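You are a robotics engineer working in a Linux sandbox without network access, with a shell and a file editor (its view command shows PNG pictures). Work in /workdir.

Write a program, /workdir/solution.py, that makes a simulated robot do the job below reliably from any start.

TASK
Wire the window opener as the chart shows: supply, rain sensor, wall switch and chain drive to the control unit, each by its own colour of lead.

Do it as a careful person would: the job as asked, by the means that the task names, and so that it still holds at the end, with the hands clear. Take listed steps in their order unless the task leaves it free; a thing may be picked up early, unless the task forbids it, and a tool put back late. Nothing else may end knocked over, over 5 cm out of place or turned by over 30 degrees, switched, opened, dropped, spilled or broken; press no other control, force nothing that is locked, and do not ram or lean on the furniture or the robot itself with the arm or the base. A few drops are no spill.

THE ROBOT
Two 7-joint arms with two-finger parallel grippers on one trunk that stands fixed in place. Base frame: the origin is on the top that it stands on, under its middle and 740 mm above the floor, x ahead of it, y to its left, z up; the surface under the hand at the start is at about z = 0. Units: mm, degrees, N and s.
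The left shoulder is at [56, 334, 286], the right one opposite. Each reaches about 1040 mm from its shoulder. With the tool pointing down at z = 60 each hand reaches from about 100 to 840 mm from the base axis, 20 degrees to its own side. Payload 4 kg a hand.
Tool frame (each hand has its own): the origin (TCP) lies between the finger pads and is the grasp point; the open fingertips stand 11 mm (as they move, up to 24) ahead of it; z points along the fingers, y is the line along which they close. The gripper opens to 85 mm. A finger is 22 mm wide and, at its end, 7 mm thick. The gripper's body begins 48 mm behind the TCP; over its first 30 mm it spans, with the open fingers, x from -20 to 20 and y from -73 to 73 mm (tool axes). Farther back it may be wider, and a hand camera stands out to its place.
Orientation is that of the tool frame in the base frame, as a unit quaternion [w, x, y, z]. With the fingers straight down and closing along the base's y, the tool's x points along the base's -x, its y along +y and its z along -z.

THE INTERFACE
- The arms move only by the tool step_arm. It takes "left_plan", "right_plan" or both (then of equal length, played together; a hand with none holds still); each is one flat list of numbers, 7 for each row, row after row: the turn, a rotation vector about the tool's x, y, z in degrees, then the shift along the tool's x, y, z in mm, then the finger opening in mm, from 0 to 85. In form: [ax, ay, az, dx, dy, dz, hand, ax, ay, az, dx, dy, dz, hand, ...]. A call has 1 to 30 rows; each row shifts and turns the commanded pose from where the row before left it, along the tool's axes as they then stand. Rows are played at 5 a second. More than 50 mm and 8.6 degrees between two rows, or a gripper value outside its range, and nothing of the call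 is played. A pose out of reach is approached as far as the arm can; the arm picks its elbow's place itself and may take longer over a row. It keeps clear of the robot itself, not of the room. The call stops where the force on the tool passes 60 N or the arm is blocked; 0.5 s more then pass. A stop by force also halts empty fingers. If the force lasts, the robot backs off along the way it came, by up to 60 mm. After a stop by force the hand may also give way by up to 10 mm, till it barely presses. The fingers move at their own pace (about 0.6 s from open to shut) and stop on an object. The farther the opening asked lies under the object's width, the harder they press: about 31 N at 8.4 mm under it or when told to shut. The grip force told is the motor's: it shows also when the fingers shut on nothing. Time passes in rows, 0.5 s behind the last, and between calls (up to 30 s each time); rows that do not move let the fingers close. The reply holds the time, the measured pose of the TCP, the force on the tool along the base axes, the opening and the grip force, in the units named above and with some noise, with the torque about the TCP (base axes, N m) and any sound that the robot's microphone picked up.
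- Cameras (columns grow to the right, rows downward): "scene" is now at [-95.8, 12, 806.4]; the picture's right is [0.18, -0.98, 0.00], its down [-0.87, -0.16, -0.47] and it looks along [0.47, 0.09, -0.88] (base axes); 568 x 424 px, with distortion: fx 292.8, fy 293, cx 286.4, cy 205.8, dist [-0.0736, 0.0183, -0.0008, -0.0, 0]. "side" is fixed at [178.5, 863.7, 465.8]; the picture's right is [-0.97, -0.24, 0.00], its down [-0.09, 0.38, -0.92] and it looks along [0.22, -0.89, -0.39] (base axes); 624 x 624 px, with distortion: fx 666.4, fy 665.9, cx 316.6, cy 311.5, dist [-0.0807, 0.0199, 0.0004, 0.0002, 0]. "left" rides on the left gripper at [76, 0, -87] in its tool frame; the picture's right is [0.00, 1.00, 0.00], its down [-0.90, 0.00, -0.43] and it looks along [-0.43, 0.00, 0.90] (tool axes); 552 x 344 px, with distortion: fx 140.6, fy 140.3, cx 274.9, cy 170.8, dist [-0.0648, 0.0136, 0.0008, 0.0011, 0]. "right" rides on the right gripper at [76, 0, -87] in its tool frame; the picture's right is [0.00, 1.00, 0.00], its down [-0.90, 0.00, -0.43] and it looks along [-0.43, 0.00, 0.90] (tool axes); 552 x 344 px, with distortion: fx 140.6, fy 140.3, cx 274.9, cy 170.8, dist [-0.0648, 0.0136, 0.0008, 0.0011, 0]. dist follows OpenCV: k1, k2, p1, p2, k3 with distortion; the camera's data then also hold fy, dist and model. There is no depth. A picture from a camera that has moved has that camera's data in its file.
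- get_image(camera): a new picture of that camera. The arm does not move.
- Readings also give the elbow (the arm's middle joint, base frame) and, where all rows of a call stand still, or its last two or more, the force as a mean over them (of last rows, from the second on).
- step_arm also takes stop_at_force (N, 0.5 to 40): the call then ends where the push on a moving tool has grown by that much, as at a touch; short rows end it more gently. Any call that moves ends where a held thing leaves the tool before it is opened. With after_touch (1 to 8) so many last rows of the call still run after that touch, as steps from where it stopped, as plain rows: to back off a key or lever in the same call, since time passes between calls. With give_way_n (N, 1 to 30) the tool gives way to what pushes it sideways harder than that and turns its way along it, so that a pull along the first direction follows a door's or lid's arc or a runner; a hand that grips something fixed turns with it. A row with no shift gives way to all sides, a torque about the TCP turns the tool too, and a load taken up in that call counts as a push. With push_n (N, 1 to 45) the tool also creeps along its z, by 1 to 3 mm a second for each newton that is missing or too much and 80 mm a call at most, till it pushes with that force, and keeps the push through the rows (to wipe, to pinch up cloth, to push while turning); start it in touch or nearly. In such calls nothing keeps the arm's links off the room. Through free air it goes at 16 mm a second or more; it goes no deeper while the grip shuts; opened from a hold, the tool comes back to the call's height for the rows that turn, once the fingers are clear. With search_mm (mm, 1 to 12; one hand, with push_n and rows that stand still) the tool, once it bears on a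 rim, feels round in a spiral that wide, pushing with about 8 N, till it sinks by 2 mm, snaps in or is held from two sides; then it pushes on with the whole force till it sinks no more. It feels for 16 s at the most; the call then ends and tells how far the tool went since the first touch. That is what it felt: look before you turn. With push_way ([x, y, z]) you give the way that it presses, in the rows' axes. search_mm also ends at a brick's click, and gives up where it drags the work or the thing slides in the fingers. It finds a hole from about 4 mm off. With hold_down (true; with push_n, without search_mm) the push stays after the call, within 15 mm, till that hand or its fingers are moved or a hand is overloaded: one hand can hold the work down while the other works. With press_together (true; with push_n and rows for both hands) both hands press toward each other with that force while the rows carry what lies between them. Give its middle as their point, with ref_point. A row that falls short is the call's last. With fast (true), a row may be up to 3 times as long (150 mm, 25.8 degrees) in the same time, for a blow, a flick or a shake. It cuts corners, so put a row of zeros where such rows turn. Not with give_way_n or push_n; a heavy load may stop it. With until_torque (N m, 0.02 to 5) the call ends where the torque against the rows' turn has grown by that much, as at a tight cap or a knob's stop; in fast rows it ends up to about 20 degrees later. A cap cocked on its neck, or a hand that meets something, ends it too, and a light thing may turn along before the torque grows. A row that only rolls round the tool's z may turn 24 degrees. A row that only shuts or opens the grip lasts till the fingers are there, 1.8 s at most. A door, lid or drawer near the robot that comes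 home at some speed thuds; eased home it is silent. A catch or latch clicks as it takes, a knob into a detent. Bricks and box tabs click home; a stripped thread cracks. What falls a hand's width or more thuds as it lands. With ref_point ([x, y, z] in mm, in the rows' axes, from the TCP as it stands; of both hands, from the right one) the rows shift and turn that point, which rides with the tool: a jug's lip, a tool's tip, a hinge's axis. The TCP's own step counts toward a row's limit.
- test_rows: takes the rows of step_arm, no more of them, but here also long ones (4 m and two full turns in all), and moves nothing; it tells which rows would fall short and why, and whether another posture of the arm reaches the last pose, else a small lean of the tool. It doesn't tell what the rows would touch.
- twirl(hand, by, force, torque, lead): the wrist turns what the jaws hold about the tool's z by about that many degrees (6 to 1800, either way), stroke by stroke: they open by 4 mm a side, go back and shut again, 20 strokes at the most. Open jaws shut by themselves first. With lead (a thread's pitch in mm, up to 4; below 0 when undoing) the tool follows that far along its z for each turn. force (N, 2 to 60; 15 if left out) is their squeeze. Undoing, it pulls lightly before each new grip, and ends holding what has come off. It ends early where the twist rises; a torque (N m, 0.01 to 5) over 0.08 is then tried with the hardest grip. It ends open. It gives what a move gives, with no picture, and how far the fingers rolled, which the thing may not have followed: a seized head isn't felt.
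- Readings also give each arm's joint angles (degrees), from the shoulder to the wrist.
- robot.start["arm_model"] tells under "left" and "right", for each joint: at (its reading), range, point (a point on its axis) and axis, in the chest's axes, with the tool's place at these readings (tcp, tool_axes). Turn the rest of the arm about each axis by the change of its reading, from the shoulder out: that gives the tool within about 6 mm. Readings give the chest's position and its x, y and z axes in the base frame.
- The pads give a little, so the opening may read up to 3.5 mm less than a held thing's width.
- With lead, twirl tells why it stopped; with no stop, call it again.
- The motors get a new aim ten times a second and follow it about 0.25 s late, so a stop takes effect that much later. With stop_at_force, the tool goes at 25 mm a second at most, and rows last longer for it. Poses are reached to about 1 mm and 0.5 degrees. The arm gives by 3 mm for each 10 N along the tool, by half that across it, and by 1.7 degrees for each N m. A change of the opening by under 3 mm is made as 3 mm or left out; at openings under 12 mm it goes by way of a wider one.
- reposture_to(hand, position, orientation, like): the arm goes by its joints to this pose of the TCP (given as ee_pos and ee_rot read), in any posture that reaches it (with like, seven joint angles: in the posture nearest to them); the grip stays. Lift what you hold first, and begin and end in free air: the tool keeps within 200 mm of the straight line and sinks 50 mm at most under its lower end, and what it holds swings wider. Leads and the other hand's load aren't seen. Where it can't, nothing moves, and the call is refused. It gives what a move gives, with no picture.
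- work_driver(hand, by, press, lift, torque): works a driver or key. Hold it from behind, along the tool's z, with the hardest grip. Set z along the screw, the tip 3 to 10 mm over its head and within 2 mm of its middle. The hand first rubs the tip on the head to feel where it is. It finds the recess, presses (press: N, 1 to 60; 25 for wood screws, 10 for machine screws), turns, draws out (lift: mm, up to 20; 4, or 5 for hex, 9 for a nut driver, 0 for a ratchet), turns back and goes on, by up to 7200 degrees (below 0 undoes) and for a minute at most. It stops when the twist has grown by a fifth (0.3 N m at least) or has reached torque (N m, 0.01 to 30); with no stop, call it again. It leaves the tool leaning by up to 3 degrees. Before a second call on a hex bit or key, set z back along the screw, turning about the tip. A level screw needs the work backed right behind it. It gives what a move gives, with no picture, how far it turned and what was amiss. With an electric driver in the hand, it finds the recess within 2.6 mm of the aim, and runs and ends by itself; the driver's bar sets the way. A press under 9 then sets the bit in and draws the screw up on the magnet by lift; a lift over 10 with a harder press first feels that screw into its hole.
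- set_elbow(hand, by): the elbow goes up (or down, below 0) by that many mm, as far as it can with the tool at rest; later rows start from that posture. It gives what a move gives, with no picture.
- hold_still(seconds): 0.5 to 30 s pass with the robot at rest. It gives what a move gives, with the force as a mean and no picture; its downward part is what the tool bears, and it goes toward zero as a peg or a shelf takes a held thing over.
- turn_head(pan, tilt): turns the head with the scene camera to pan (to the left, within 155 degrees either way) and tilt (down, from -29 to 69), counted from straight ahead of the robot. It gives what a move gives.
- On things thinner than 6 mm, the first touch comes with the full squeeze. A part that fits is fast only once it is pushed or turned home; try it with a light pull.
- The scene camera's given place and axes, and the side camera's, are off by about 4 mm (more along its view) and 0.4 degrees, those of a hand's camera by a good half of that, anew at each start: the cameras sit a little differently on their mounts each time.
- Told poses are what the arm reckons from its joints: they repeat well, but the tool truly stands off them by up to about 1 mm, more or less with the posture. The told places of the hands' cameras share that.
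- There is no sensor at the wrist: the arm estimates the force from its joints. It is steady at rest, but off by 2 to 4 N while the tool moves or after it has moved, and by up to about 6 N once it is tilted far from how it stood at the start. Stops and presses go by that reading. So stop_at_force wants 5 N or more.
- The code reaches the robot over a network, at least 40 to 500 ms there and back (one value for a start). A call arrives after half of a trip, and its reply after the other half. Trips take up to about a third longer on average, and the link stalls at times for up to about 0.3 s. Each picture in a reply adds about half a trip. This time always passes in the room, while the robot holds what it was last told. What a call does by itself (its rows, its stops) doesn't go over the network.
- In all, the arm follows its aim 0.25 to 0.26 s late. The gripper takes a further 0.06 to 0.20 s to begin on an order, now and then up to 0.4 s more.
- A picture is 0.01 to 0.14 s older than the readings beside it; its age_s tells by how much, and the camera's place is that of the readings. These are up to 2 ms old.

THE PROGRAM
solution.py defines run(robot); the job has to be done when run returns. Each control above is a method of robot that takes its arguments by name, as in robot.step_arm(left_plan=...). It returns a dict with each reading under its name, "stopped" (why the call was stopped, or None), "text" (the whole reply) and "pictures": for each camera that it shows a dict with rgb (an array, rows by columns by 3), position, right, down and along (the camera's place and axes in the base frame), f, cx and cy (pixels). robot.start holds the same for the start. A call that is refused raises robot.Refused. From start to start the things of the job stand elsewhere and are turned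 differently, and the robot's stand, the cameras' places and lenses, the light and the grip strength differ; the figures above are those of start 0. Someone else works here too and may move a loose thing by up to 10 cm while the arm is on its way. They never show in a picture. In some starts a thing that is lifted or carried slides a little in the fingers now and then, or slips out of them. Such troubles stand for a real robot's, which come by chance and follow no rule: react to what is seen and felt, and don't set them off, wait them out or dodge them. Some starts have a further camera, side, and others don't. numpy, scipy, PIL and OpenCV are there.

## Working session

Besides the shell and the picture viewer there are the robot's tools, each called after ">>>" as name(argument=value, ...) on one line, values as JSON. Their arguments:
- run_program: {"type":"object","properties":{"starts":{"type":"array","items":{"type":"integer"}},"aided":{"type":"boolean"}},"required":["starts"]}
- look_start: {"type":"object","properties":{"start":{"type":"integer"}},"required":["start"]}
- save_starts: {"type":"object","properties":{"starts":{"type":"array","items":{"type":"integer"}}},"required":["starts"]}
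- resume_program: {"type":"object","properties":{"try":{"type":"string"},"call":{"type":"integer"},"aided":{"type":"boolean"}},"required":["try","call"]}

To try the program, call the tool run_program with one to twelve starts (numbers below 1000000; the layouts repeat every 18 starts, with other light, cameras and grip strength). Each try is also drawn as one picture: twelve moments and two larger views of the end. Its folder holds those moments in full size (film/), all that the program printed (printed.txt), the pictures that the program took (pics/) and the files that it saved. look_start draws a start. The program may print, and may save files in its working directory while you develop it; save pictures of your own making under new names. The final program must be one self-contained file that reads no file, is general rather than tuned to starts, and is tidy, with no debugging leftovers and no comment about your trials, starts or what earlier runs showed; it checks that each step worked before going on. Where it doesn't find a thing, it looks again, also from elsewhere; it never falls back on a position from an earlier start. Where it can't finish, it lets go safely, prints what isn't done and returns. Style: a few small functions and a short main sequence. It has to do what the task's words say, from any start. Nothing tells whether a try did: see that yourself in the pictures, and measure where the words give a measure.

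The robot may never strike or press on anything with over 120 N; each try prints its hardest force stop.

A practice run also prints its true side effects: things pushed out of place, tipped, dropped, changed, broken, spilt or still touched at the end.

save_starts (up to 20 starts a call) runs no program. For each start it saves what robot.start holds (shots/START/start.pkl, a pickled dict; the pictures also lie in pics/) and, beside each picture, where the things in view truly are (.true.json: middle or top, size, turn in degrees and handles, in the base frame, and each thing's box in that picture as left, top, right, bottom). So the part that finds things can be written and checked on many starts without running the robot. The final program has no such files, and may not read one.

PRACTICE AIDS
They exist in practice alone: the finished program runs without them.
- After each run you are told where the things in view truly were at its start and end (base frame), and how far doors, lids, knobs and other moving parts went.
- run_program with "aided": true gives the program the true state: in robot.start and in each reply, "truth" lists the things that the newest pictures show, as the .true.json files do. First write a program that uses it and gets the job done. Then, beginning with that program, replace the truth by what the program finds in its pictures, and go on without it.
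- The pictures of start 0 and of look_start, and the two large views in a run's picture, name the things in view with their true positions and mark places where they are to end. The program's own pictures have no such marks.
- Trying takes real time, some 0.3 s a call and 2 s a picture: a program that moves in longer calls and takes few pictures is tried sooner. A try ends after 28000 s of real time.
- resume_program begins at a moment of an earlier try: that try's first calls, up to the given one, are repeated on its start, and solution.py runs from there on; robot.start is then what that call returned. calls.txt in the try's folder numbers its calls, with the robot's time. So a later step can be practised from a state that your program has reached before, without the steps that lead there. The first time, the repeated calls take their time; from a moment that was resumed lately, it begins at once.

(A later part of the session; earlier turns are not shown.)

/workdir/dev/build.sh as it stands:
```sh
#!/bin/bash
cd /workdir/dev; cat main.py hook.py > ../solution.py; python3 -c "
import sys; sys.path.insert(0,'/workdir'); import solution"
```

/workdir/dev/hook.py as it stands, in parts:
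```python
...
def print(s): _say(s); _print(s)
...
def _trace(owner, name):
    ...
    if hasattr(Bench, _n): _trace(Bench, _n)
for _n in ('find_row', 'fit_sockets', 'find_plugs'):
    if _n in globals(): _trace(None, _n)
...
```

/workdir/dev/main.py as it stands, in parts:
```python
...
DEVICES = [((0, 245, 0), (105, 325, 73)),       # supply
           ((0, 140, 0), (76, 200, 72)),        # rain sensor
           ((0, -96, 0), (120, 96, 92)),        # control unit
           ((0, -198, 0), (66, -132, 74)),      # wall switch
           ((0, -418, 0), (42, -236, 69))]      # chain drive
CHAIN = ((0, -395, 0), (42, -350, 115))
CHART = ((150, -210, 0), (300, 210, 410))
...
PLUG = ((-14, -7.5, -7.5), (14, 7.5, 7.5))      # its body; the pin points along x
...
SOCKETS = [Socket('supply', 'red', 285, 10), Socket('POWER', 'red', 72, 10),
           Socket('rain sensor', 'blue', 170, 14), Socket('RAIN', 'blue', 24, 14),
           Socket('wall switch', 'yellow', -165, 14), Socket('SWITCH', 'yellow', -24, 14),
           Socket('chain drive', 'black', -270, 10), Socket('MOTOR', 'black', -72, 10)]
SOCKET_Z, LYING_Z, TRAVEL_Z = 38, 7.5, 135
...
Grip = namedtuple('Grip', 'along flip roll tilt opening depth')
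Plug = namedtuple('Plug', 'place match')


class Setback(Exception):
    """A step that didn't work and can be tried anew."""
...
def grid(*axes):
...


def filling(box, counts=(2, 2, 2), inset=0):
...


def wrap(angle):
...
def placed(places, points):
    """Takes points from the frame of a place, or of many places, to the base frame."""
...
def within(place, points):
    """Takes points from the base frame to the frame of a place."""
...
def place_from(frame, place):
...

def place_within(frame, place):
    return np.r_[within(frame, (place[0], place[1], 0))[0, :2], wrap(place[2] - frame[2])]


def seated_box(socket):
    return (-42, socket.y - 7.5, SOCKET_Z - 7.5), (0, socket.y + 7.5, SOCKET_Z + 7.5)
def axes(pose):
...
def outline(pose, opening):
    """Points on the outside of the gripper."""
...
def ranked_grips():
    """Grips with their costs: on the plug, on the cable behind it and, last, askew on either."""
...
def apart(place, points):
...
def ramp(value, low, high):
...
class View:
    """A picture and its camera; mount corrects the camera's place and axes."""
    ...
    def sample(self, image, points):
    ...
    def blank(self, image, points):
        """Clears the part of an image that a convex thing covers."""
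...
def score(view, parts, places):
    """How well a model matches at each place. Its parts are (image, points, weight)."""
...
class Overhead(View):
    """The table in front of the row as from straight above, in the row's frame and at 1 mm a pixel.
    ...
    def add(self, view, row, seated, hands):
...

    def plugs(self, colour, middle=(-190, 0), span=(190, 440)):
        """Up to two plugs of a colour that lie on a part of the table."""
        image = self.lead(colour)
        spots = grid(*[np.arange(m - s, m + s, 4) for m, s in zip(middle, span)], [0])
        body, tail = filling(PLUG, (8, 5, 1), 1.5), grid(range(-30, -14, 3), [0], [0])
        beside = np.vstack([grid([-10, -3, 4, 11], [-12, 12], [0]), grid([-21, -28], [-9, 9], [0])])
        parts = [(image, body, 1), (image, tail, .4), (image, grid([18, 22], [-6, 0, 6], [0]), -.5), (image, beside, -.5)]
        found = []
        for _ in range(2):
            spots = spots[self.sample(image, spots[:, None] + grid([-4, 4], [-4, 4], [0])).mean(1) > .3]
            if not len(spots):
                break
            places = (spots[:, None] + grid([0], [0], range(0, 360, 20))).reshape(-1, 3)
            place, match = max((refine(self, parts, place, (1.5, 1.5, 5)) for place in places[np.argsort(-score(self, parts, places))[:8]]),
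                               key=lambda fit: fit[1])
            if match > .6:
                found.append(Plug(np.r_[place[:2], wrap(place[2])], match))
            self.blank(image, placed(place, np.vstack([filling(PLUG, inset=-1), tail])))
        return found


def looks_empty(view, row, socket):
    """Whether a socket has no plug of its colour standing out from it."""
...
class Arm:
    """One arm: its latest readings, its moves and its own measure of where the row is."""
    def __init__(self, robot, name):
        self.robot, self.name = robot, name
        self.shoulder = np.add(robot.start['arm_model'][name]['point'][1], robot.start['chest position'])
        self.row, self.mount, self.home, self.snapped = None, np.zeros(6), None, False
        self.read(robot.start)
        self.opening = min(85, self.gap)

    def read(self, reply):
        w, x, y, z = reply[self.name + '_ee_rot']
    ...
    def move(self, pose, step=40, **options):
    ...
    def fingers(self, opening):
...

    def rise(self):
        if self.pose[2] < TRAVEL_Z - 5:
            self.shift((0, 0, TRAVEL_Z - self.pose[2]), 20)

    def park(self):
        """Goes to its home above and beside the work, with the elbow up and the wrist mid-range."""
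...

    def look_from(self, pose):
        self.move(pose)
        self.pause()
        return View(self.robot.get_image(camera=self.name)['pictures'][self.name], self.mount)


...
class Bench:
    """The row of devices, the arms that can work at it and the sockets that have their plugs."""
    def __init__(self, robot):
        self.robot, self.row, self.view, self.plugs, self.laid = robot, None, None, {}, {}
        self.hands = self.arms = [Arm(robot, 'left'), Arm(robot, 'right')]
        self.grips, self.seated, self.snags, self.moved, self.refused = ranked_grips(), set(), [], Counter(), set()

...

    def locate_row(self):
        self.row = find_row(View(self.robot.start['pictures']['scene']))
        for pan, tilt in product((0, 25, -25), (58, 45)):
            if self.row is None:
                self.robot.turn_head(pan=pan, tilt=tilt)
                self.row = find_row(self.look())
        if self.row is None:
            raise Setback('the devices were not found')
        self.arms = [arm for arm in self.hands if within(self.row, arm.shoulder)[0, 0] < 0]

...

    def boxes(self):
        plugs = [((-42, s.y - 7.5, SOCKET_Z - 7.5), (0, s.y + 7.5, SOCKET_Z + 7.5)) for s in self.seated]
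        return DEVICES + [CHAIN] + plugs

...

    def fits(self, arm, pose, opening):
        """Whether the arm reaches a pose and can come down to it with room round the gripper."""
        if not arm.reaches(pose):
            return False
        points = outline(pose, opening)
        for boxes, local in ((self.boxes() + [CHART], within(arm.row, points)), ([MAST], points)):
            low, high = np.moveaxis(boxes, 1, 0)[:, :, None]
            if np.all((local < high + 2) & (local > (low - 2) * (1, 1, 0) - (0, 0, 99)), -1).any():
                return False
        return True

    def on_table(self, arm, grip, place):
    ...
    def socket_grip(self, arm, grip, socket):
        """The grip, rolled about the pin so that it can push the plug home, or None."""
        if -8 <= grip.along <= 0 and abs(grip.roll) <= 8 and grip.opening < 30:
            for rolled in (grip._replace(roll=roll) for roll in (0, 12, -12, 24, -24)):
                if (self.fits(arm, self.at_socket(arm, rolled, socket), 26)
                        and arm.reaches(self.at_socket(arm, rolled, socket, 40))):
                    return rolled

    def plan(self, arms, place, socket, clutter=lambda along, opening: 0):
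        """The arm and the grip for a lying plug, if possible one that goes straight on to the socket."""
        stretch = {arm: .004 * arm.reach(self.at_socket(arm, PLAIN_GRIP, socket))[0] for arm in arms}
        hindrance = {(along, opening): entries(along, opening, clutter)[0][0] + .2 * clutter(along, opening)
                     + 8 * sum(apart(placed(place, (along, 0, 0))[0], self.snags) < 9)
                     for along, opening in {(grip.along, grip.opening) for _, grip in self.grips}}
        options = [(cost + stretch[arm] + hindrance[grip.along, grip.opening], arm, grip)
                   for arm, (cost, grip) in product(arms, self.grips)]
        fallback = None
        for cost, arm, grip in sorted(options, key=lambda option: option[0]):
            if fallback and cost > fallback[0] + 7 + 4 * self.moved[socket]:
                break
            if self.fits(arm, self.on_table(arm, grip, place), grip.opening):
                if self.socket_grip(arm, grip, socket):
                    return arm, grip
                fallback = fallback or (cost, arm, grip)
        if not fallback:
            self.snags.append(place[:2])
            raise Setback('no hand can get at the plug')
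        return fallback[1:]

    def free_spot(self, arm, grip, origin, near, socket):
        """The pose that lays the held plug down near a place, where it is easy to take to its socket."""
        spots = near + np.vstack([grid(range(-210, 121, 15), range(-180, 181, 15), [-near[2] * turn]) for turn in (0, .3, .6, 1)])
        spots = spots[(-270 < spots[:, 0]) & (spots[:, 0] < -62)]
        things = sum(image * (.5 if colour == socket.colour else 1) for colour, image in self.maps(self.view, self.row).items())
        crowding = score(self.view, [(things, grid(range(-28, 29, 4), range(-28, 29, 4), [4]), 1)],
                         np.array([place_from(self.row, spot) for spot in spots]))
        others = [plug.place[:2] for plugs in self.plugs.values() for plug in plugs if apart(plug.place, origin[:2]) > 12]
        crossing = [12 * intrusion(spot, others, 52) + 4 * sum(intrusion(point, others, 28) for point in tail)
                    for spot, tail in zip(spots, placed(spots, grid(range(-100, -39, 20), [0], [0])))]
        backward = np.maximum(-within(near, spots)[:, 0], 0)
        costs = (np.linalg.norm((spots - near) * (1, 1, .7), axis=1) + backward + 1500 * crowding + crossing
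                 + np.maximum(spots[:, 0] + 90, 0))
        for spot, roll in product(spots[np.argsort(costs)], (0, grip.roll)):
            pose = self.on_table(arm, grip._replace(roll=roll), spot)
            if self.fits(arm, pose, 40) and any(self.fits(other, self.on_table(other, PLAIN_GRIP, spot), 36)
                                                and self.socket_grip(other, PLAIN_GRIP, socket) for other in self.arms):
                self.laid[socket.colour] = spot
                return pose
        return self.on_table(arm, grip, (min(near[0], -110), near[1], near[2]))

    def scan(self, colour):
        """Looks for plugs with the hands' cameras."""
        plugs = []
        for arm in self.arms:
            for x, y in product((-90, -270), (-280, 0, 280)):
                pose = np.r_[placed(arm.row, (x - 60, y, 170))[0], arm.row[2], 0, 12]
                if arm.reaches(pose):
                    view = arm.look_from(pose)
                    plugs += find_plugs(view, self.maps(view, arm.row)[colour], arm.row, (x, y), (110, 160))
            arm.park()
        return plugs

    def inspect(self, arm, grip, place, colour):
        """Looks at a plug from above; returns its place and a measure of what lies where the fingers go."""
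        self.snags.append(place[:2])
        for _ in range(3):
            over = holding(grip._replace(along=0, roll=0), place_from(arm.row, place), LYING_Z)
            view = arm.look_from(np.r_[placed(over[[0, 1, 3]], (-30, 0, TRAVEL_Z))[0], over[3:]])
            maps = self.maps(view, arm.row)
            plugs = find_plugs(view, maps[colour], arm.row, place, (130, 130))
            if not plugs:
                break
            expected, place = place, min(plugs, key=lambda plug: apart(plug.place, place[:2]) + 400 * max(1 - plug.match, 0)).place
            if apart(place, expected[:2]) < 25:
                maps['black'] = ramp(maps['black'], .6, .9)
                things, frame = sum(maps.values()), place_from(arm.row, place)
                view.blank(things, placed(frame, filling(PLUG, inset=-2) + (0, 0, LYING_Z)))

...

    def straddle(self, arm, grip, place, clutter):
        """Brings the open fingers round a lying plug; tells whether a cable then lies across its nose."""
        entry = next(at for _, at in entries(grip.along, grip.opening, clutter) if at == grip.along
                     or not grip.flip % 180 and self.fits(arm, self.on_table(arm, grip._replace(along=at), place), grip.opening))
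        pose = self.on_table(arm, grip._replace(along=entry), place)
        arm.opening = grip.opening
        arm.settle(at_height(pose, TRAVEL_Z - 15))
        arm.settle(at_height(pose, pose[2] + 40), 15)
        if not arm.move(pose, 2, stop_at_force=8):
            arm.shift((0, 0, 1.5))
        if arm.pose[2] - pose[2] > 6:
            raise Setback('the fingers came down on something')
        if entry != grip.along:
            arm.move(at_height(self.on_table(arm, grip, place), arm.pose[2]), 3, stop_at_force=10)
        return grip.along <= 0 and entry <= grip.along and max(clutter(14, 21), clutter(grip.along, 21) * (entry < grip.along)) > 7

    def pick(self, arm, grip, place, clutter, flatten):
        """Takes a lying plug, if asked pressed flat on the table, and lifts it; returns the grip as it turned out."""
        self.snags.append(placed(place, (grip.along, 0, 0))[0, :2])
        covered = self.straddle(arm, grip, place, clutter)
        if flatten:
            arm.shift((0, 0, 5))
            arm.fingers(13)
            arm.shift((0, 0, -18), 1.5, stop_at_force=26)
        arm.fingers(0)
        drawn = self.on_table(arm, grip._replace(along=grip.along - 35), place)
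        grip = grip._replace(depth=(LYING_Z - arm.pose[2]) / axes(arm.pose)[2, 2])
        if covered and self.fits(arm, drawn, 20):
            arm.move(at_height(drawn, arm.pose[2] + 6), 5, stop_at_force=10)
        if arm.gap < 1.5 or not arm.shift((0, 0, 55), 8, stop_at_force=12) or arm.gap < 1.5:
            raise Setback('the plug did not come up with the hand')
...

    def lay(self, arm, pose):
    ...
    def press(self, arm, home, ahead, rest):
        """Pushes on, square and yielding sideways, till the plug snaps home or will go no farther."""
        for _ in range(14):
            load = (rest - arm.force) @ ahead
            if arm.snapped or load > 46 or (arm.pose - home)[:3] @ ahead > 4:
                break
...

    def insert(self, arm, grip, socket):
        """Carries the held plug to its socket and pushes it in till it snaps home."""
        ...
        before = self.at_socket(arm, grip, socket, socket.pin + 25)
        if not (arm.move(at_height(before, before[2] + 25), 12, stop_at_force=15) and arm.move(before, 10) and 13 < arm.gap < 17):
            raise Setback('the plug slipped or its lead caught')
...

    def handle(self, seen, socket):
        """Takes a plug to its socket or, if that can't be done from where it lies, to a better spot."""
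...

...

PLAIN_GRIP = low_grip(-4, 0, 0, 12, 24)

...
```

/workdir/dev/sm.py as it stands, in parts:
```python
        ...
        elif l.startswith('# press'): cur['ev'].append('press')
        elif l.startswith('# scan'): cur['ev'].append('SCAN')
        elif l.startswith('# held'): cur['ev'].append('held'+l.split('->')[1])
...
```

```bash
cd /workdir/dev; python3 - <<'EOF'
s=open('main.py').read()
def sub(old,new,count=1):
    global s
    assert s.count(old)>=1,old
    s=s.replace(old,new,count)
def between(a,b,new):
    global s
    i=s.index(a); j=s.index(b,i); s=s[:i]+new+s[j:]

sub('''def place_within(frame, place):
    return np.r_[within(frame, (place[0], place[1], 0))[0, :2], wrap(place[2] - frame[2])]


''','')
sub("Plug = namedtuple('Plug', 'place match')\n","Plug = namedtuple('Plug', 'place match')\nWay = namedtuple('Way', 'arm grip onward')      # onward: the grip at the socket, if it can go there at once\n")
sub('''    def plugs(self, colour, middle''','''    def clutter(self, things, place):
        """A measure of how much of these things lies where the open fingers go beside a plug."""
        self.blank(things, placed(place, filling(PLUG, inset=-2)))

        @cache
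        def measure(along, opening):
            sides = opening / 2 + np.arange(-1, 11, 1.5)
            seen = self.sample(things, placed(place, grid(np.arange(-14, 14.5, 2) + along, np.r_[sides, -sides], [0]))[None])
            return 14 * ramp(np.percentile(seen, 97), .2, .5) + 20 * seen.mean()

        return measure

    def plugs(self, colour, middle''')
sub('''        self.opening = min(85, self.gap)
''','''        self.opening = min(85, self.gap)
        self.camera = (robot.start['pictures'][name]['position'] - self.pose[:3]) @ axes(self.pose)
''')
sub('''    def look_from(self, pose):''','''    def above(self, place, tilt, z=TRAVEL_Z):
        """The pose that has the hand's camera straight above a place of the row's frame."""
        pose = np.insert(place_from(self.row, place), [2, 3, 3], [z, 0, tilt])
        pose[:2] -= (axes(pose) @ self.camera)[:2]
        return pose

    def look_from(self, pose):''')
between("        self.robot, self.row, self.view, self.plugs","    def locate_row",'''        self.robot, self.row, self.sight, self.plugs = robot, None, None, {}
        self.hands = self.arms = [Arm(robot, 'left'), Arm(robot, 'right')]
        self.grips, self.seated, self.refused, self.moved = ranked_grips(), set(), set(), Counter()
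        self.snags, self.phantoms = [], []      # where a grip failed, and where a closer look found no plug

    def look(self):
        return View(self.robot.get_image(camera='scene')['pictures']['scene'])

''')
between("    def boxes(self):","    def fits(",'''    def note(self, sight, view, row):
        sight.add(view, row, self.seated, [outline(arm.pose, arm.opening) for arm in self.hands])

''')
sub('''        points = outline(pose, opening)
        for boxes, local in ((self.boxes() + [CHART], within''','''        points, fixed = outline(pose, opening), [*DEVICES, CHAIN, CHART, *map(seated_box, self.seated)]
        for boxes, local in ((fixed, within''')
sub('''abs(grip.roll) <= 8 and grip.opening < 30:
            for rolled in (grip._replace(roll=roll) for roll in (0, 12, -12, 24, -24)):''','''abs(grip.roll) <= 20 and grip.opening < 30:
            for rolled in (grip._replace(roll=roll) for roll in (0, 12, -12, 24, -24) if abs(roll - grip.roll) <= 32):''')
sub('"""The arm and the grip for a lying plug, if possible one that goes straight on to the socket."""','"""The way to take a lying plug, if possible one that goes straight on to the socket, or None."""')
between("        fallback = None\n","    def free_spot",'''        fallback, limit = None, np.inf
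        for cost, arm, grip in sorted(options, key=lambda option: option[0]):
            if cost < limit and self.fits(arm, self.on_table(arm, grip, place), grip.opening):
                way = Way(arm, grip, self.socket_grip(arm, grip, socket))
                if way.onward:
                    return way
                fallback, limit = fallback or way, min(limit, cost + 7 + 4 * self.moved[socket])
        return fallback

''')
between("        things = sum(image * (.5","        others = [plug","""        things = self.sight.things() - .5 * self.sight.seen[socket.colour] * (socket.colour != 'black')
        crowding = score(self.sight, [(things, grid(range(-28, 29, 4), range(-28, 29, 4), [0]), 1)], spots)
""")
sub("                self.laid[socket.colour] = spot\n","")
between("    def scan(self","    def straddle",'''    def scan(self, colour):
        """Looks for plugs all over the table with the hands' cameras."""
        sight = Overhead()
        for arm in self.arms:
            for pose in (arm.above(place, 12, 170) for place in grid([-70, -240], range(-300, 301, 150), [0])):
                if self.fits(arm, pose, arm.opening):
                    self.note(sight, arm.look_from(pose), arm.row)
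            arm.park()
        return sight.plugs(colour)

    def inspect(self, arm, grip, place, colour):
        """Looks at a plug from above and, till it shows plainly, from the sides; returns its place and its clutter."""
        x, y, yaw = place
        sight, things, plugs = Overhead(), None, []
        for pose in (arm.above((x, y, yaw + grip.flip), grip.tilt), *(arm.above((x - 25, y + side, 0), 12) for side in (120, -120))):
            if things is None or self.fits(arm, pose, arm.opening):
                self.note(sight, arm.look_from(pose), arm.row)
                things = sight.things() if things is None else things
                plugs = [plug for plug in sight.plugs(colour, place, (60, 60)) if apart(plug.place, place[:2]) < 32]
                if plugs and plugs[0].match > 1.2:
                    break
        if not plugs:
            self.phantoms.append(place[:2])
            raise Setback('the plug is not where it was seen')
        return plugs[0].place, sight.clutter(things, plugs[0].place)

''')
sub("        self.snags.append(placed(place, (grip.along, 0, 0))[0, :2])\n","        self.snags.append(placed(place, (grip.along, 0, 0))[0, :2])\n        self.phantoms.clear()\n")
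sub("arm.move(before, 10) and 13 < arm.gap < 17):","arm.move(before, 10) and arm.holds_plug()):")
sub('''    def rise(self):''','''    def holds_plug(self):
        return 13 < self.gap < 17.5

    def rise(self):''')
sub('''        for _ in range(14):
            load = (rest - arm.force) @ ahead
            if arm.snapped or load > 46 or''','''        for _ in range(14):
            load = (rest - arm.force) @ ahead
            if arm.snapped or arm.gap < 1.5 or load > 46 or''')
between("    def handle(self","PLAIN_GRIP = ",'''    def handle(self, way, seen, socket):
        """Takes a plug to its socket or, if that can't be done from where it lies, to a better spot."""
        arm = way.arm
        place, clutter = self.inspect(arm, way.grip, seen, socket.colour)
        way = self.plan([arm], place, socket, clutter)
        if not way:
            self.snags.append(place[:2])
            raise Setback('the hand cannot get at the plug')
        grip = self.pick(arm, way.grip, place, clutter, flatten=way.onward and socket in self.refused)
        if not (way.onward and arm.holds_plug()):
            self.moved[socket] += 1
            return self.lay(arm, self.free_spot(arm, grip, seen, place, socket))
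        grip, arm.snapped = grip._replace(roll=way.onward.roll), False
        try:
            self.insert(arm, grip, socket)
        except Setback:
            if not arm.snapped:
                self.refused.add(socket)
                if arm.gap > 1.5:
                    self.lay(arm, self.free_spot(arm, grip, seen, np.array([-110, socket.y, 0]), socket))
                raise
        self.seated.add(socket)

    def choose(self, sockets):
        """The next plug of a lead, its socket and the way to take it.

        The plug nearer the row goes first, and to the socket farther from its mate, so that the mate isn't dragged under it.
        """
        def real(plugs):
            return [plug for plug in plugs if not any(apart(plug.place, self.phantoms) < 15)][:len(sockets)]

        plugs, options = real(self.plugs[sockets[0].colour]) or real(self.scan(sockets[0].colour)), []
        for (place, match), mate in zip(plugs, plugs[::-1]):
            socket = max(sockets, key=lambda socket: abs(socket.y - mate.place[1]))
            if way := self.plan(self.arms, place, socket):
                rank = sum(apart(place, self.snags) < 30) // 2, match < .8, not way.onward, -place[0]
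                options.append((rank, way, place, socket))
            else:
                self.phantoms.append(place[:2])
        if not options:
            raise Setback('no loose plug was found within reach')
        return min(options, key=lambda option: option[0])[1:]

    def advance(self, sockets):
        """One step with a lead, after which the hand is clear."""
        way, place, socket = self.choose(sockets)
        try:
            self.handle(way, place, socket)
        finally:
            if way.arm.opening == 0:
                way.arm.fingers(24)
            way.arm.park()

    def open_sockets(self):
        """Takes stock. A socket is open again if it looks empty and a plug too many lies about."""
        view, self.sight = self.look(), Overhead()
        self.note(self.sight, view, self.row)
        self.plugs = {colour: self.sight.plugs(colour) for colour in self.sight.seen}
        for socket in list(self.seated):
            count = sum(plug.match > .8 for plug in self.plugs[socket.colour]) + sum(s.colour == socket.colour for s in self.seated)
            if count > 2 and looks_empty(view, self.row, socket):
                self.seated.remove(socket)
        return [socket for socket in SOCKETS if socket not in self.seated]


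''')
open('main.py','w').write(s)

h=open('hook.py').read()
h=h.replace("""for _n in ('find_row', 'fit_sockets', 'find_plugs'):""","""_trace(Overhead, 'plugs')
for _n in ('find_row', 'fit_sockets'):""")
open('hook.py','w').write(h)
m=open('sm.py').read()
m=m.replace("elif l.startswith('# scan')","elif l.startswith('# plugs') and '(60,60)' in l: cur['ev'].append('q'+(re.findall(r'q([\\d.]+)',l)+['-'])[0])\n        elif l.startswith('# scan')")
open('sm.py','w').write(m)
EOF
cat > t9.py <<'EOF'
import sys,time; sys.path.insert(0,'/workdir/tmp'); sys.path.insert(0,'/workdir/dev')
from lib import *
import main as M
np.set_printoptions(precision=0,suppress=True,linewidth=200)
class R:
    class Refused(Exception): pass
for i in range(18):
    r=R(); r.start=load(i); b=M.Bench(r); b.locate_row(); b.look=lambda:M.View(r.start['pictures']['scene'])
    for a in b.arms: a.row=b.row
    b.open_sockets(); out=[]; t0=time.time(); b.scan=lambda c:[]
    for k in range(0,8,2):
        try:
            w,p,s=b.choose(M.SOCKETS[k:k+2])
            if s.colour in('blue','yellow') or not w.onward: out.append(f"{s.name[:6]}{p} {w.arm.name[0]}{w.grip[:4]} {w.onward and w.onward.roll}")
            if not w.onward: out.append(str(b.free_spot(w.arm,w.grip,p,p,s)))
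            a=w.arm; ok=[int(b.fits(a,q,30)) for q in (a.above((p[0],p[1],p[2]+w.grip.flip),w.grip.tilt),*(a.above((p[0]-25,p[1]+d,0),12) for d in (120,-120)))]
            if not all(ok): out.append(s.colour+str(ok))
        except M.Setback as e: out.append(f"{k} {e}")
        b.seated|=set(M.SOCKETS[k:k+2])
    print(i,f'{time.time()-t0:.1f}s',' | '.join(' '.join(o.split()) for o in out))
print(a.camera)
EOF
python3 t9.py; ./build.sh
```

```text
0 0.5s red[1, 0, 1] | RAIN[-34. 166. -91.] r(-4, 180, -20, -12) 0 | blue[1, 0, 1] | wall s[-65. 19. 121.] r(-8, 0, -8, 12) 0 | black[1, 1, 0]
1 0.2s rain s[-39. 1. -82.] l(-4, 0, 16, 12) 12 | blue[1, 0, 1] | wall s[-88. -87. 71.] r(-4, 0, 0, 12) 0 | black[1, 1, 0]
2 0.1s red[1, 0, 1] | RAIN[-55. 98. -92.] l(-4, 0, 0, 12) 0 | blue[1, 0, 1] | wall s[-68. -67. 94.] r(-4, 0, -8, 12) 0 | black[0, 1, 1]
3 0.1s red[1, 0, 1] | rain s[-84. 10. -90.] l(-4, 0, 0, 12) 0 | SWITCH[ -48. -148. 103.] r(-4, 0, -16, 12) 0 | yellow[1, 1, 0] | black[1, 1, 0]
4 0.1s RAIN[ -82. 115. -126.] l(-4, 0, 0, 12) 0 | blue[1, 0, 1] | wall s[ -47. -111. 66.] r(-4, 0, -8, 12) 0 | yellow[1, 1, 0] | black[1, 1, 0]
5 0.1s rain s[-72. -5. -89.] r(-4, 0, 0, 12) 0 | SWITCH[ -95. -104. 106.] r(-8, 180, 0, 0) 0 | yellow[1, 1, 0]
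6 0.1s rain s[-98. 49. -84.] l(-4, 0, 0, 12) 0 | SWITCH[ -72. -128. 78.] r(-4, 0, 0, 12) 0 | yellow[1, 1, 0] | black[1, 1, 0]
7 0.1s RAIN[ -84. 105. -114.] l(-4, 0, 0, 12) 0 | blue[1, 0, 1] | SWITCH[ -51. -102. 115.] r(-8, 0, -8, 12) 0 | yellow[1, 1, 0]
8 1.0s red[0, 0, 1] | rain s[-110. -6. -92.] l(-4, 0, 0, 12) 0 | SWITCH[ -77. -188. 102.] r(-4, 0, 0, 12) 0 | yellow[1, 1, 0] | black[1, 1, 0]
9 1.1s red[1, 0, 1] | rain s[-82. 37. -68.] l(-4, 0, 0, 12) 0 | blue[1, 0, 1] | SWITCH[ -54. -111. 72.] r(0, 0, 0, 12) 0 | yellow[1, 1, 0]
10 0.8s red[1, 0, 1] | rain s[-100. 86. -97.] l(-4, 0, 0, 12) 0 | blue[1, 0, 1] | wall s[-75. -26. 74.] r(-4, 0, 0, 12) 0 | black[1, 1, 0]
11 0.1s red[0, 0, 1] | rain s[-65. 109. -51.] l(-4, 0, 0, 12) 0 | blue[1, 0, 1] | wall s[-83. -57. 116.] r(-4, 0, 0, 12) 0 | black[1, 1, 0]
12 0.1s red[1, 0, 1] | rain s[-70. 29. -96.] l(-4, 0, 8, 12) 0 | SWITCH[-84. -94. 104.] r(-4, 0, 0, 12) 0 | yellow[1, 1, 0] | black[1, 1, 0]
13 0.1s red[1, 0, 1] | RAIN[-104. 122. -68.] l(-4, 0, 0, 12) 0 | blue[1, 0, 1] | SWITCH[ -61. -152. 121.] r(-4, 0, -8, 12) 0 | yellow[1, 1, 0] | black[1, 1, 0]
14 0.5s RAIN[-36. 166. -78.] r(-4, 0, 16, 12) 0 | blue[0, 1, 1] | SWITCH[ -28. -166. 76.] l(-4, 0, -20, 12) 0 | black[1, 1, 0]
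15 0.1s rain s[-48. 99. -68.] l(-4, 0, 0, 12) 0 | blue[1, 0, 1] | SWITCH[ -36. -201. 83.] l(0, 0, -8, 12) 0
16 0.1s red[1, 0, 1] | RAIN[ -66. 102. -120.] l(-4, 0, 8, 12) 0 | blue[1, 0, 1] | wall s[ -52. -104. 64.] r(-8, 0, 0, 12) 0 | black[1, 1, 0]
17 0.1s rain s[-91. 4. -82.] l(-4, 0, 0, 12) 0 | blue[1, 0, 1] | SWITCH[ -93. -147. 69.] l(-4, 0, 0, 12) 0
[ 76.  -0. -86.]
```

```bash
cd /workdir/dev; python3 - <<'EOF'
s=open('main.py').read()
def sub(old,new,count=1):
    global s
    assert s.count(old)>=1,old
    s=s.replace(old,new,count)
def between(a,b,new):
    global s
    i=s.index(a); j=s.index(b,i); s=s[:i]+new+s[j:]
sub('''        self.camera = (robot.start['pictures'][name]['position'] - self.pose[:3]) @ axes(self.pose)
''','')
between('    def above(self','    def look_from','''    def hovering(self, x, y, z, yaw=0, tilt=0):
        """The pose at these coordinates of the row's frame."""
        return np.r_[placed(self.row, (x, y, z))[0], self.row[2] + yaw, 0, tilt]

''')
sub("(arm.above(place, 12, 170) for place in grid([-70, -240], range(-300, 301, 150), [0]))","(arm.hovering(x, y, 170) for x, y in product((-130, -290), range(-300, 301, 150)))")
between("        x, y, yaw = place\n        sight, things","            if things is None or","""        yaw = place[2] + grip.flip
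        above = arm.hovering(*placed((*place[:2], yaw), (-35, 0, TRAVEL_Z))[0], yaw, grip.tilt)
        sight, things, plugs = Overhead(), None, []
        for pose in (above, *(arm.hovering(place[0] - 70, place[1] + side, 150) for side in (125, -125))):
""")
open('main.py','w').write(s)
t=open('t9.py').read()
t=t.replace("(a.above((p[0],p[1],p[2]+w.grip.flip),w.grip.tilt),*(a.above((p[0]-25,p[1]+d,0),12) for d in (120,-120)))","(a.hovering(*M.placed((*p[:2],p[2]+w.grip.flip),(-35,0,135))[0],p[2]+w.grip.flip,w.grip.tilt),*(a.hovering(p[0]-70,p[1]+d,150) for d in (125,-125)))").replace("print(a.camera)","").replace("if s.colour in('blue','yellow') or not w.onward:","if not w.onward:")
open('t9.py','w').write(t)
EOF
python3 t9.py; ./build.sh
```

```text
0 0.6s red[1, 0, 1] | blue[0, 0, 1] | black[1, 1, 0]
1 0.2s 
2 0.1s 
3 0.2s red[1, 0, 1] | black[1, 1, 0]
4 0.1s black[1, 1, 0]
5 0.1s yellow[1, 1, 0]
6 0.1s black[1, 1, 0]
7 0.1s 
8 1.1s red[0, 0, 1] | black[1, 1, 0]
9 1.2s 
10 0.8s black[1, 1, 0]
11 0.1s red[1, 0, 1]
12 0.1s black[1, 1, 0]
13 0.1s black[1, 1, 0]
14 0.5s blue[0, 0, 1]
15 0.1s 
16 0.1s red[1, 0, 1] | black[1, 1, 0]
17 0.1s 
```

>>> run_program(starts=[0,1,3,4,5,6,8,9,10,12,14,15], aided=true)

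```text
start 0: the program ran to its end; ended at 561 s after 296 calls; force stops 0; side effects: none; picture: runs/014_start0/film.png
truly, at the start (base frame, mm): red lead middle [286.0, 201.0, 3.0]; red plug middle [210.0, 95.0, 8.0], turned 67.0 degrees; red plug middle [251.0, 71.0, 8.0], turned 65.0 degrees; blue lead middle [382.0, 362.0, 3.0]; blue plug middle [359.0, 228.0, 8.0], turned -72.0 degrees; blue plug middle [407.0, 229.0, 8.0], turned -99.0 degrees; yellow lead middle [399.0, -51.0, 3.0]; yellow plug middle [334.0, 60.0, 8.0], turned -76.0 degrees; yellow plug middle [375.0, 85.0, 8.0], turned 30.0 degrees; black lead middle [187.0, -174.0, 3.0]; black plug middle [176.0, -41.0, 8.0], turned -116.0 degrees; black plug middle [223.0, -46.0, 8.0], turned -93.0 degrees
truly, at the end (base frame, mm): red lead middle [341.0, 242.0, 34.0]; red plug middle [423.0, 137.0, 38.0], turned -56.0 degrees; red plug middle [425.0, 350.0, 38.0], turned 94.0 degrees; blue lead middle [360.0, 220.0, 25.0]; blue plug middle [427.0, 235.0, 38.0], turned 179.0 degrees; blue plug middle [426.0, 89.0, 38.0], turned 90.0 degrees; yellow lead middle [311.0, -36.0, 17.0]; yellow plug middle [427.0, -100.0, 38.0], turned 43.0 degrees; yellow plug middle [427.0, 41.0, 38.0], turned 87.0 degrees; black lead middle [304.0, -107.0, 18.0]; black plug middle [425.0, -7.0, 38.0], turned 18.0 degrees; black plug middle [425.0, -205.0, 38.0], turned 19.0 degrees
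blue lead: the plug slipped or its lead caught

start 1: the program ran to its end; ended at 515 s after 249 calls; force stops 0; side effects: none; picture: runs/014_start1/film.png
truly, at the start (base frame, mm): red lead middle [204.0, 280.0, 3.0]; red plug middle [188.0, 148.0, 8.0], turned -90.0 degrees; red plug middle [236.0, 151.0, 8.0], turned -85.0 degrees; blue lead middle [365.0, 247.0, 3.0]; blue plug middle [351.0, 113.0, 8.0], turned 45.0 degrees; blue plug middle [399.0, 116.0, 8.0], turned -95.0 degrees; yellow lead middle [307.0, -92.0, 3.0]; yellow plug middle [305.0, 46.0, 8.0], turned -167.0 degrees; yellow plug middle [351.0, 31.0, 8.0], turned -94.0 degrees; black lead middle [243.0, -167.0, 3.0]; black plug middle [232.0, -35.0, 8.0], turned -116.0 degrees; black plug middle [279.0, -39.0, 8.0], turned -91.0 degrees
truly, at the end (base frame, mm): red lead middle [316.0, 307.0, 16.0]; red plug middle [425.0, 187.0, 38.0], turned -90.0 degrees; red plug middle [425.0, 400.0, 38.0], turned -91.0 degrees; blue lead middle [369.0, 252.0, 15.0]; blue plug middle [427.0, 139.0, 37.0], turned 175.0 degrees; blue plug middle [427.0, 285.0, 38.0], turned -86.0 degrees; yellow lead middle [323.0, -33.0, 19.0]; yellow plug middle [427.0, 91.0, 38.0], turned -49.0 degrees; yellow plug middle [426.0, -50.0, 38.0], turned 17.0 degrees; black lead middle [304.0, -55.0, 17.0]; black plug middle [425.0, 43.0, 38.0], turned 20.0 degrees; black plug middle [425.0, -155.0, 38.0], turned -1.0 degrees

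start 3: the program ran to its end; ended at 585 s after 244 calls; force stops 0; side effects: none; picture: runs/014_start3/film.png
truly, at the start (base frame, mm): red lead middle [232.0, 225.0, 3.0]; red plug middle [176.0, 105.0, 8.0], turned -108.0 degrees; red plug middle [222.0, 92.0, 8.0], turned -103.0 degrees; blue lead middle [342.0, 161.0, 3.0]; blue plug middle [308.0, 30.0, 8.0], turned -77.0 degrees; blue plug middle [356.0, 26.0, 8.0], turned -104.0 degrees; yellow lead middle [397.0, -265.0, 3.0]; yellow plug middle [344.0, -141.0, 8.0], turned -70.0 degrees; yellow plug middle [391.0, -130.0, 8.0], turned 58.0 degrees; black lead middle [316.0, -259.0, 4.0]; black plug middle [228.0, -171.0, 8.0], turned 1.0 degrees; black plug middle [236.0, -149.0, 8.0], turned 45.0 degrees
truly, at the end (base frame, mm): red lead middle [306.0, 198.0, 16.0]; red plug middle [424.0, 87.0, 38.0], turned -155.0 degrees; red plug middle [424.0, 300.0, 37.0], turned -98.0 degrees; blue lead middle [299.0, 115.0, 16.0]; blue plug middle [427.0, 39.0, 38.0], turned 147.0 degrees; blue plug middle [427.0, 185.0, 38.0], turned 112.0 degrees; yellow lead middle [316.0, -89.0, 17.0]; yellow plug middle [427.0, -150.0, 38.0], turned 60.0 degrees; yellow plug middle [427.0, -9.0, 38.0], turned 86.0 degrees; black lead middle [369.0, -198.0, 22.0]; black plug middle [424.0, -255.0, 38.0], turned -75.0 degrees; black plug middle [425.0, -57.0, 38.0], turned 90.0 degrees

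start 4: the program ran to its end; ended at 613 s after 248 calls; force stops 0; side effects: none; picture: runs/014_start4/film.png
truly, at the start (base frame, mm): red lead middle [181.0, 90.0, 3.0]; red plug middle [210.0, -40.0, 8.0], turned 101.0 degrees; red plug middle [255.0, -21.0, 8.0], turned -65.0 degrees; blue lead middle [390.0, 214.0, 3.0]; blue plug middle [317.0, 107.0, 8.0], turned -109.0 degrees; blue plug middle [356.0, 80.0, 8.0], turned 168.0 degrees; yellow lead middle [320.0, -255.0, 3.0]; yellow plug middle [349.0, -123.0, 8.0], turned -110.0 degrees; yellow plug middle [392.0, -142.0, 8.0], turned -105.0 degrees; black lead middle [257.0, -245.0, 5.0]; black plug middle [175.0, -145.0, 8.0], turned -84.0 degrees; black plug middle [216.0, -115.0, 8.0], turned 46.0 degrees
truly, at the end (base frame, mm): red lead middle [306.0, 139.0, 16.0]; red plug middle [425.0, 37.0, 38.0], turned 161.0 degrees; red plug middle [425.0, 250.0, 38.0], turned 175.0 degrees; blue lead middle [318.0, 83.0, 20.0]; blue plug middle [426.0, 135.0, 38.0], turned 159.0 degrees; blue plug middle [427.0, -11.0, 38.0], turned 145.0 degrees; yellow lead middle [313.0, -165.0, 17.0]; yellow plug middle [427.0, -59.0, 38.0], turned 17.0 degrees; yellow plug middle [427.0, -200.0, 38.0], turned -88.0 degrees; black lead middle [323.0, -213.0, 18.0]; black plug middle [425.0, -107.0, 38.0], turned 145.0 degrees; black plug middle [424.0, -304.0, 39.0], turned -99.0 degrees

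start 5: the program ran to its end; ended at 930 s after 487 calls; force stops 0; side effects: none; picture: runs/014_start5/film.png
truly, at the start (base frame, mm): red lead middle [315.0, -225.0, 3.0]; red plug middle [434.0, -166.0, 8.0], turned 34.0 degrees; red plug middle [405.0, -127.0, 8.0], turned 39.0 degrees; blue lead middle [399.0, -5.0, 3.0]; blue plug middle [533.0, -28.0, 8.0], turned 18.0 degrees; blue plug middle [532.0, 20.0, 8.0], turned -9.0 degrees; yellow lead middle [769.0, 16.0, 3.0]; yellow plug middle [651.0, -48.0, 8.0], turned 18.0 degrees; yellow plug middle [635.0, -3.0, 8.0], turned 23.0 degrees; black lead middle [722.0, -117.0, 3.0]; black plug middle [602.0, -175.0, 8.0], turned -5.0 degrees; black plug middle [589.0, -129.0, 8.0], turned 19.0 degrees
truly, at the end (base frame, mm): red lead middle [354.0, -44.0, 16.0]; red plug middle [463.0, 75.0, 38.0], turned -132.0 degrees; red plug middle [250.0, 75.0, 38.0], turned -104.0 degrees; blue lead middle [436.0, -51.0, 17.0]; blue plug middle [511.0, 77.0, 38.0], turned -136.0 degrees; blue plug middle [365.0, 76.0, 38.0], turned -177.0 degrees; yellow lead middle [671.0, -2.0, 9.0]; yellow plug middle [604.0, -110.0, 8.0], turned 72.0 degrees; yellow plug middle [559.0, 77.0, 38.0], turned 11.0 degrees; black lead middle [707.0, -30.0, 17.0]; black plug middle [805.0, 75.0, 38.0], turned 1.0 degrees; black plug middle [607.0, 75.0, 38.0], turned 34.0 degrees
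yellow lead: the fingers came down on something
yellow lead: the fingers came down on something
yellow lead: the fingers came down on something
yellow lead: the fingers came down on something
yellow lead: the fingers came down on something
yellow lead: the fingers came down on something
yellow lead: the fingers came down on something
yellow lead: the fingers came down on something
yellow lead: the fingers came down on something
yellow lead: the fingers came down on something
yellow lead: the fingers came down on something
yellow lead: the fingers came down on something
yellow lead: the fingers came down on something
yellow lead: the fingers came down on something
yellow lead: the fingers came down on something
yellow lead: the fingers came down on something
yellow lead: the fingers came down on something
yellow lead: the fingers came down on something
not done: the yellow lead is not plugged into wall switch

start 6: the program ran to its end; ended at 522 s after 253 calls; force stops 0; side effects: none; picture: runs/014_start6/film.png
truly, at the start (base frame, mm): red lead middle [142.0, 84.0, 3.0]; red plug middle [169.0, -46.0, 8.0], turned -71.0 degrees; red plug middle [213.0, -28.0, 8.0], turned -66.0 degrees; blue lead middle [305.0, 96.0, 3.0]; blue plug middle [293.0, -39.0, 8.0], turned -67.0 degrees; blue plug middle [341.0, -35.0, 8.0], turned -94.0 degrees; yellow lead middle [314.0, -333.0, 5.0]; yellow plug middle [318.0, -196.0, 8.0], turned -99.0 degrees; yellow plug middle [367.0, -209.0, 8.0], turned 33.0 degrees; black lead middle [301.0, -269.0, 4.0]; black plug middle [225.0, -161.0, 8.0], turned 17.0 degrees; black plug middle [268.0, -140.0, 8.0], turned 52.0 degrees
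truly, at the end (base frame, mm): red lead middle [306.0, 97.0, 18.0]; red plug middle [425.0, -13.0, 38.0], turned 147.0 degrees; red plug middle [424.0, 200.0, 38.0], turned 171.0 degrees; blue lead middle [298.0, 13.0, 18.0]; blue plug middle [426.0, -61.0, 38.0], turned -180.0 degrees; blue plug middle [427.0, 85.0, 38.0], turned 128.0 degrees; yellow lead middle [371.0, -256.0, 32.0]; yellow plug middle [427.0, -250.0, 38.0], turned -88.0 degrees; yellow plug middle [427.0, -109.0, 38.0], turned 90.0 degrees; black lead middle [318.0, -265.0, 34.0]; black plug middle [425.0, -157.0, 38.0], turned -175.0 degrees; black plug middle [425.0, -355.0, 38.0], turned -91.0 degrees

start 8: the program ran to its end; ended at 483 s after 253 calls; force stops 0; side effects: none; picture: runs/014_start8/film.png
truly, at the start (base frame, mm): red lead middle [238.0, 297.0, 3.0]; red plug middle [211.0, 167.0, 8.0], turned -95.0 degrees; red plug middle [259.0, 166.0, 8.0], turned -90.0 degrees; blue lead middle [321.0, 145.0, 3.0]; blue plug middle [283.0, 16.0, 8.0], turned -78.0 degrees; blue plug middle [331.0, 10.0, 8.0], turned 88.0 degrees; yellow lead middle [398.0, -298.0, 3.0]; yellow plug middle [363.0, -170.0, 8.0], turned -79.0 degrees; yellow plug middle [411.0, -162.0, 8.0], turned -42.0 degrees; black lead middle [232.0, -183.0, 3.0]; black plug middle [199.0, -55.0, 8.0], turned -106.0 degrees; black plug middle [247.0, -51.0, 8.0], turned -83.0 degrees
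truly, at the end (base frame, mm): red lead middle [306.0, 197.0, 16.0]; red plug middle [425.0, 87.0, 38.0], turned -128.0 degrees; red plug middle [425.0, 300.0, 38.0], turned -173.0 degrees; blue lead middle [299.0, 114.0, 17.0]; blue plug middle [427.0, 39.0, 38.0], turned 161.0 degrees; blue plug middle [427.0, 185.0, 38.0], turned 147.0 degrees; yellow lead middle [299.0, -89.0, 18.0]; yellow plug middle [427.0, -9.0, 38.0], turned 69.0 degrees; yellow plug middle [427.0, -150.0, 38.0], turned 13.0 degrees; black lead middle [304.0, -157.0, 18.0]; black plug middle [425.0, -57.0, 38.0], turned -87.0 degrees; black plug middle [425.0, -255.0, 38.0], turned 0.0 degrees

start 9: the program ran to its end; ended at 562 s after 295 calls; force stops 0; side effects: none; picture: runs/014_start9/film.png
truly, at the start (base frame, mm): red lead middle [284.0, 124.0, 4.0]; red plug middle [207.0, 13.0, 8.0], turned 123.0 degrees; red plug middle [253.0, -3.0, 8.0], turned -130.0 degrees; blue lead middle [343.0, 191.0, 4.0]; blue plug middle [354.0, 52.0, 8.0], turned 42.0 degrees; blue plug middle [398.0, 74.0, 8.0], turned -29.0 degrees; yellow lead middle [324.0, -218.0, 3.0]; yellow plug middle [336.0, -83.0, 8.0], turned -106.0 degrees; yellow plug middle [383.0, -96.0, 8.0], turned -101.0 degrees; black lead middle [200.0, -258.0, 3.0]; black plug middle [238.0, -131.0, 8.0], turned -137.0 degrees; black plug middle [281.0, -153.0, 8.0], turned -114.0 degrees
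truly, at the end (base frame, mm): red lead middle [355.0, 189.0, 31.0]; red plug middle [423.0, 87.0, 37.0], turned 159.0 degrees; red plug middle [425.0, 300.0, 38.0], turned -87.0 degrees; blue lead middle [359.0, 166.0, 27.0]; blue plug middle [427.0, 185.0, 38.0], turned 84.0 degrees; blue plug middle [426.0, 39.0, 38.0], turned -90.0 degrees; yellow lead middle [393.0, -162.0, 44.0]; yellow plug middle [427.0, -150.0, 38.0], turned 103.0 degrees; yellow plug middle [426.0, -10.0, 38.0], turned -55.0 degrees; black lead middle [303.0, -154.0, 18.0]; black plug middle [424.0, -57.0, 37.0], turned 1.0 degrees; black plug middle [424.0, -254.0, 38.0], turned -150.0 degrees
blue lead: the plug slipped or its lead caught

start 10: the program ran to its end; ended at 538 s after 278 calls; force stops 4, the hardest at 100 N; side effects: none; picture: runs/014_start10/film.png
truly, at the start (base frame, mm): red lead middle [139.0, 119.0, 3.0]; red plug middle [166.0, -11.0, 8.0], turned -60.0 degrees; red plug middle [210.0, 7.0, 8.0], turned 100.0 degrees; blue lead middle [384.0, 229.0, 3.0]; blue plug middle [341.0, 101.0, 8.0], turned -81.0 degrees; blue plug middle [388.0, 94.0, 8.0], turned -108.0 degrees; yellow lead middle [324.0, -133.0, 3.0]; yellow plug middle [320.0, 4.0, 8.0], turned -98.0 degrees; yellow plug middle [366.0, -8.0, 8.0], turned 82.0 degrees; black lead middle [274.0, -275.0, 3.0]; black plug middle [229.0, -150.0, 8.0], turned -101.0 degrees; black plug middle [277.0, -142.0, 8.0], turned -77.0 degrees
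truly, at the end (base frame, mm): red lead middle [338.0, 138.0, 39.0]; red plug middle [422.0, 88.0, 37.0], turned 124.0 degrees; red plug middle [423.0, 301.0, 37.0], turned -102.0 degrees; blue lead middle [312.0, 110.0, 23.0]; blue plug middle [427.0, 185.0, 38.0], turned -64.0 degrees; blue plug middle [427.0, 39.0, 38.0], turned 113.0 degrees; yellow lead middle [319.0, -128.0, 19.0]; yellow plug middle [426.0, -9.0, 38.0], turned -15.0 degrees; yellow plug middle [427.0, -150.0, 38.0], turned 39.0 degrees; black lead middle [304.0, -155.0, 17.0]; black plug middle [425.0, -57.0, 38.0], turned -37.0 degrees; black plug middle [425.0, -255.0, 38.0], turned -71.0 degrees
yellow lead: the hand did not get to its pose

start 12: the program ran to its end; ended at 492 s after 246 calls; force stops 0; side effects: none; picture: runs/014_start12/film.png
truly, at the start (base frame, mm): red lead middle [240.0, 154.0, 3.0]; red plug middle [196.0, 29.0, 8.0], turned -102.0 degrees; red plug middle [243.0, 21.0, 8.0], turned -97.0 degrees; blue lead middle [363.0, 180.0, 3.0]; blue plug middle [319.0, 52.0, 8.0], turned -81.0 degrees; blue plug middle [366.0, 44.0, 8.0], turned -108.0 degrees; yellow lead middle [359.0, -211.0, 3.0]; yellow plug middle [305.0, -87.0, 8.0], turned -77.0 degrees; yellow plug middle [352.0, -76.0, 8.0], turned -72.0 degrees; black lead middle [239.0, -201.0, 3.0]; black plug middle [196.0, -76.0, 8.0], turned -102.0 degrees; black plug middle [243.0, -68.0, 8.0], turned -78.0 degrees
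truly, at the end (base frame, mm): red lead middle [308.0, 201.0, 17.0]; red plug middle [425.0, 87.0, 38.0], turned 112.0 degrees; red plug middle [425.0, 300.0, 38.0], turned -94.0 degrees; blue lead middle [301.0, 116.0, 17.0]; blue plug middle [427.0, 39.0, 38.0], turned 137.0 degrees; blue plug middle [427.0, 185.0, 38.0], turned 110.0 degrees; yellow lead middle [351.0, -128.0, 19.0]; yellow plug middle [426.0, -150.0, 38.0], turned 60.0 degrees; yellow plug middle [427.0, -9.0, 38.0], turned -23.0 degrees; black lead middle [303.0, -157.0, 18.0]; black plug middle [424.0, -57.0, 38.0], turned 161.0 degrees; black plug middle [425.0, -255.0, 38.0], turned 9.0 degrees

start 14: the program ran to its end; ended at 630 s after 289 calls; force stops 0; side effects: none; picture: runs/014_start14/film.png
truly, at the start (base frame, mm): red lead middle [229.0, 299.0, 3.0]; red plug middle [233.0, 166.0, 8.0], turned -81.0 degrees; red plug middle [280.0, 177.0, 8.0], turned -76.0 degrees; blue lead middle [349.0, 306.0, 3.0]; blue plug middle [356.0, 171.0, 8.0], turned -59.0 degrees; blue plug middle [402.0, 182.0, 8.0], turned -86.0 degrees; yellow lead middle [359.0, -277.0, 3.0]; yellow plug middle [361.0, -142.0, 8.0], turned -101.0 degrees; yellow plug middle [408.0, -151.0, 8.0], turned -96.0 degrees; black lead middle [258.0, -156.0, 3.0]; black plug middle [225.0, -27.0, 8.0], turned -107.0 degrees; black plug middle [273.0, -24.0, 8.0], turned -83.0 degrees; tape roll middle [670.0, -520.0, 20.0], turned -90.0 degrees
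truly, at the end (base frame, mm): red lead middle [309.0, 192.0, 14.0]; red plug middle [424.0, 87.0, 37.0], turned -163.0 degrees; red plug middle [425.0, 300.0, 38.0], turned -108.0 degrees; blue lead middle [314.0, 122.0, 17.0]; blue plug middle [427.0, 185.0, 38.0], turned 163.0 degrees; blue plug middle [426.0, 39.0, 38.0], turned 98.0 degrees; yellow lead middle [321.0, -106.0, 20.0]; yellow plug middle [426.0, -150.0, 38.0], turned 74.0 degrees; yellow plug middle [427.0, -9.0, 38.0], turned 88.0 degrees; black lead middle [304.0, -157.0, 16.0]; black plug middle [424.0, -57.0, 37.0], turned 4.0 degrees; black plug middle [425.0, -255.0, 38.0], turned 0.0 degrees
blue lead: the plug did not snap in

start 15: the program ran to its end; ended at 792 s after 413 calls; force stops 4, the hardest at 77 N; side effects: none; picture: runs/014_start15/film.png
truly, at the start (base frame, mm): red lead middle [188.0, 260.0, 3.0]; red plug middle [167.0, 129.0, 8.0], turned -92.0 degrees; red plug middle [215.0, 130.0, 8.0], turned -87.0 degrees; blue lead middle [321.0, 279.0, 3.0]; blue plug middle [346.0, 146.0, 8.0], turned -52.0 degrees; blue plug middle [391.0, 163.0, 8.0], turned -79.0 degrees; yellow lead middle [364.0, -263.0, 3.0]; yellow plug middle [355.0, -128.0, 8.0], turned -100.0 degrees; yellow plug middle [403.0, -133.0, 8.0], turned -92.0 degrees; black lead middle [304.0, -56.0, 3.0]; black plug middle [242.0, 56.0, 8.0], turned -79.0 degrees; black plug middle [284.0, 79.0, 8.0], turned 104.0 degrees
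truly, at the end (base frame, mm): red lead middle [337.0, 214.0, 44.0]; red plug middle [425.0, 137.0, 38.0], turned 90.0 degrees; red plug middle [424.0, 350.0, 37.0], turned -98.0 degrees; blue lead middle [299.0, 164.0, 16.0]; blue plug middle [427.0, 89.0, 38.0], turned -128.0 degrees; blue plug middle [427.0, 235.0, 38.0], turned 155.0 degrees; yellow lead middle [369.0, -85.0, 18.0]; yellow plug middle [427.0, -100.0, 38.0], turned 47.0 degrees; yellow plug middle [427.0, 41.0, 38.0], turned -44.0 degrees; black lead middle [304.0, -99.0, 17.0]; black plug middle [425.0, -7.0, 38.0], turned 20.0 degrees; black plug middle [423.0, -205.0, 37.0], turned -2.0 degrees
yellow lead: the plug is not where it was seen
yellow lead: the plug is not where it was seen
yellow lead: no loose plug was found within reach
```

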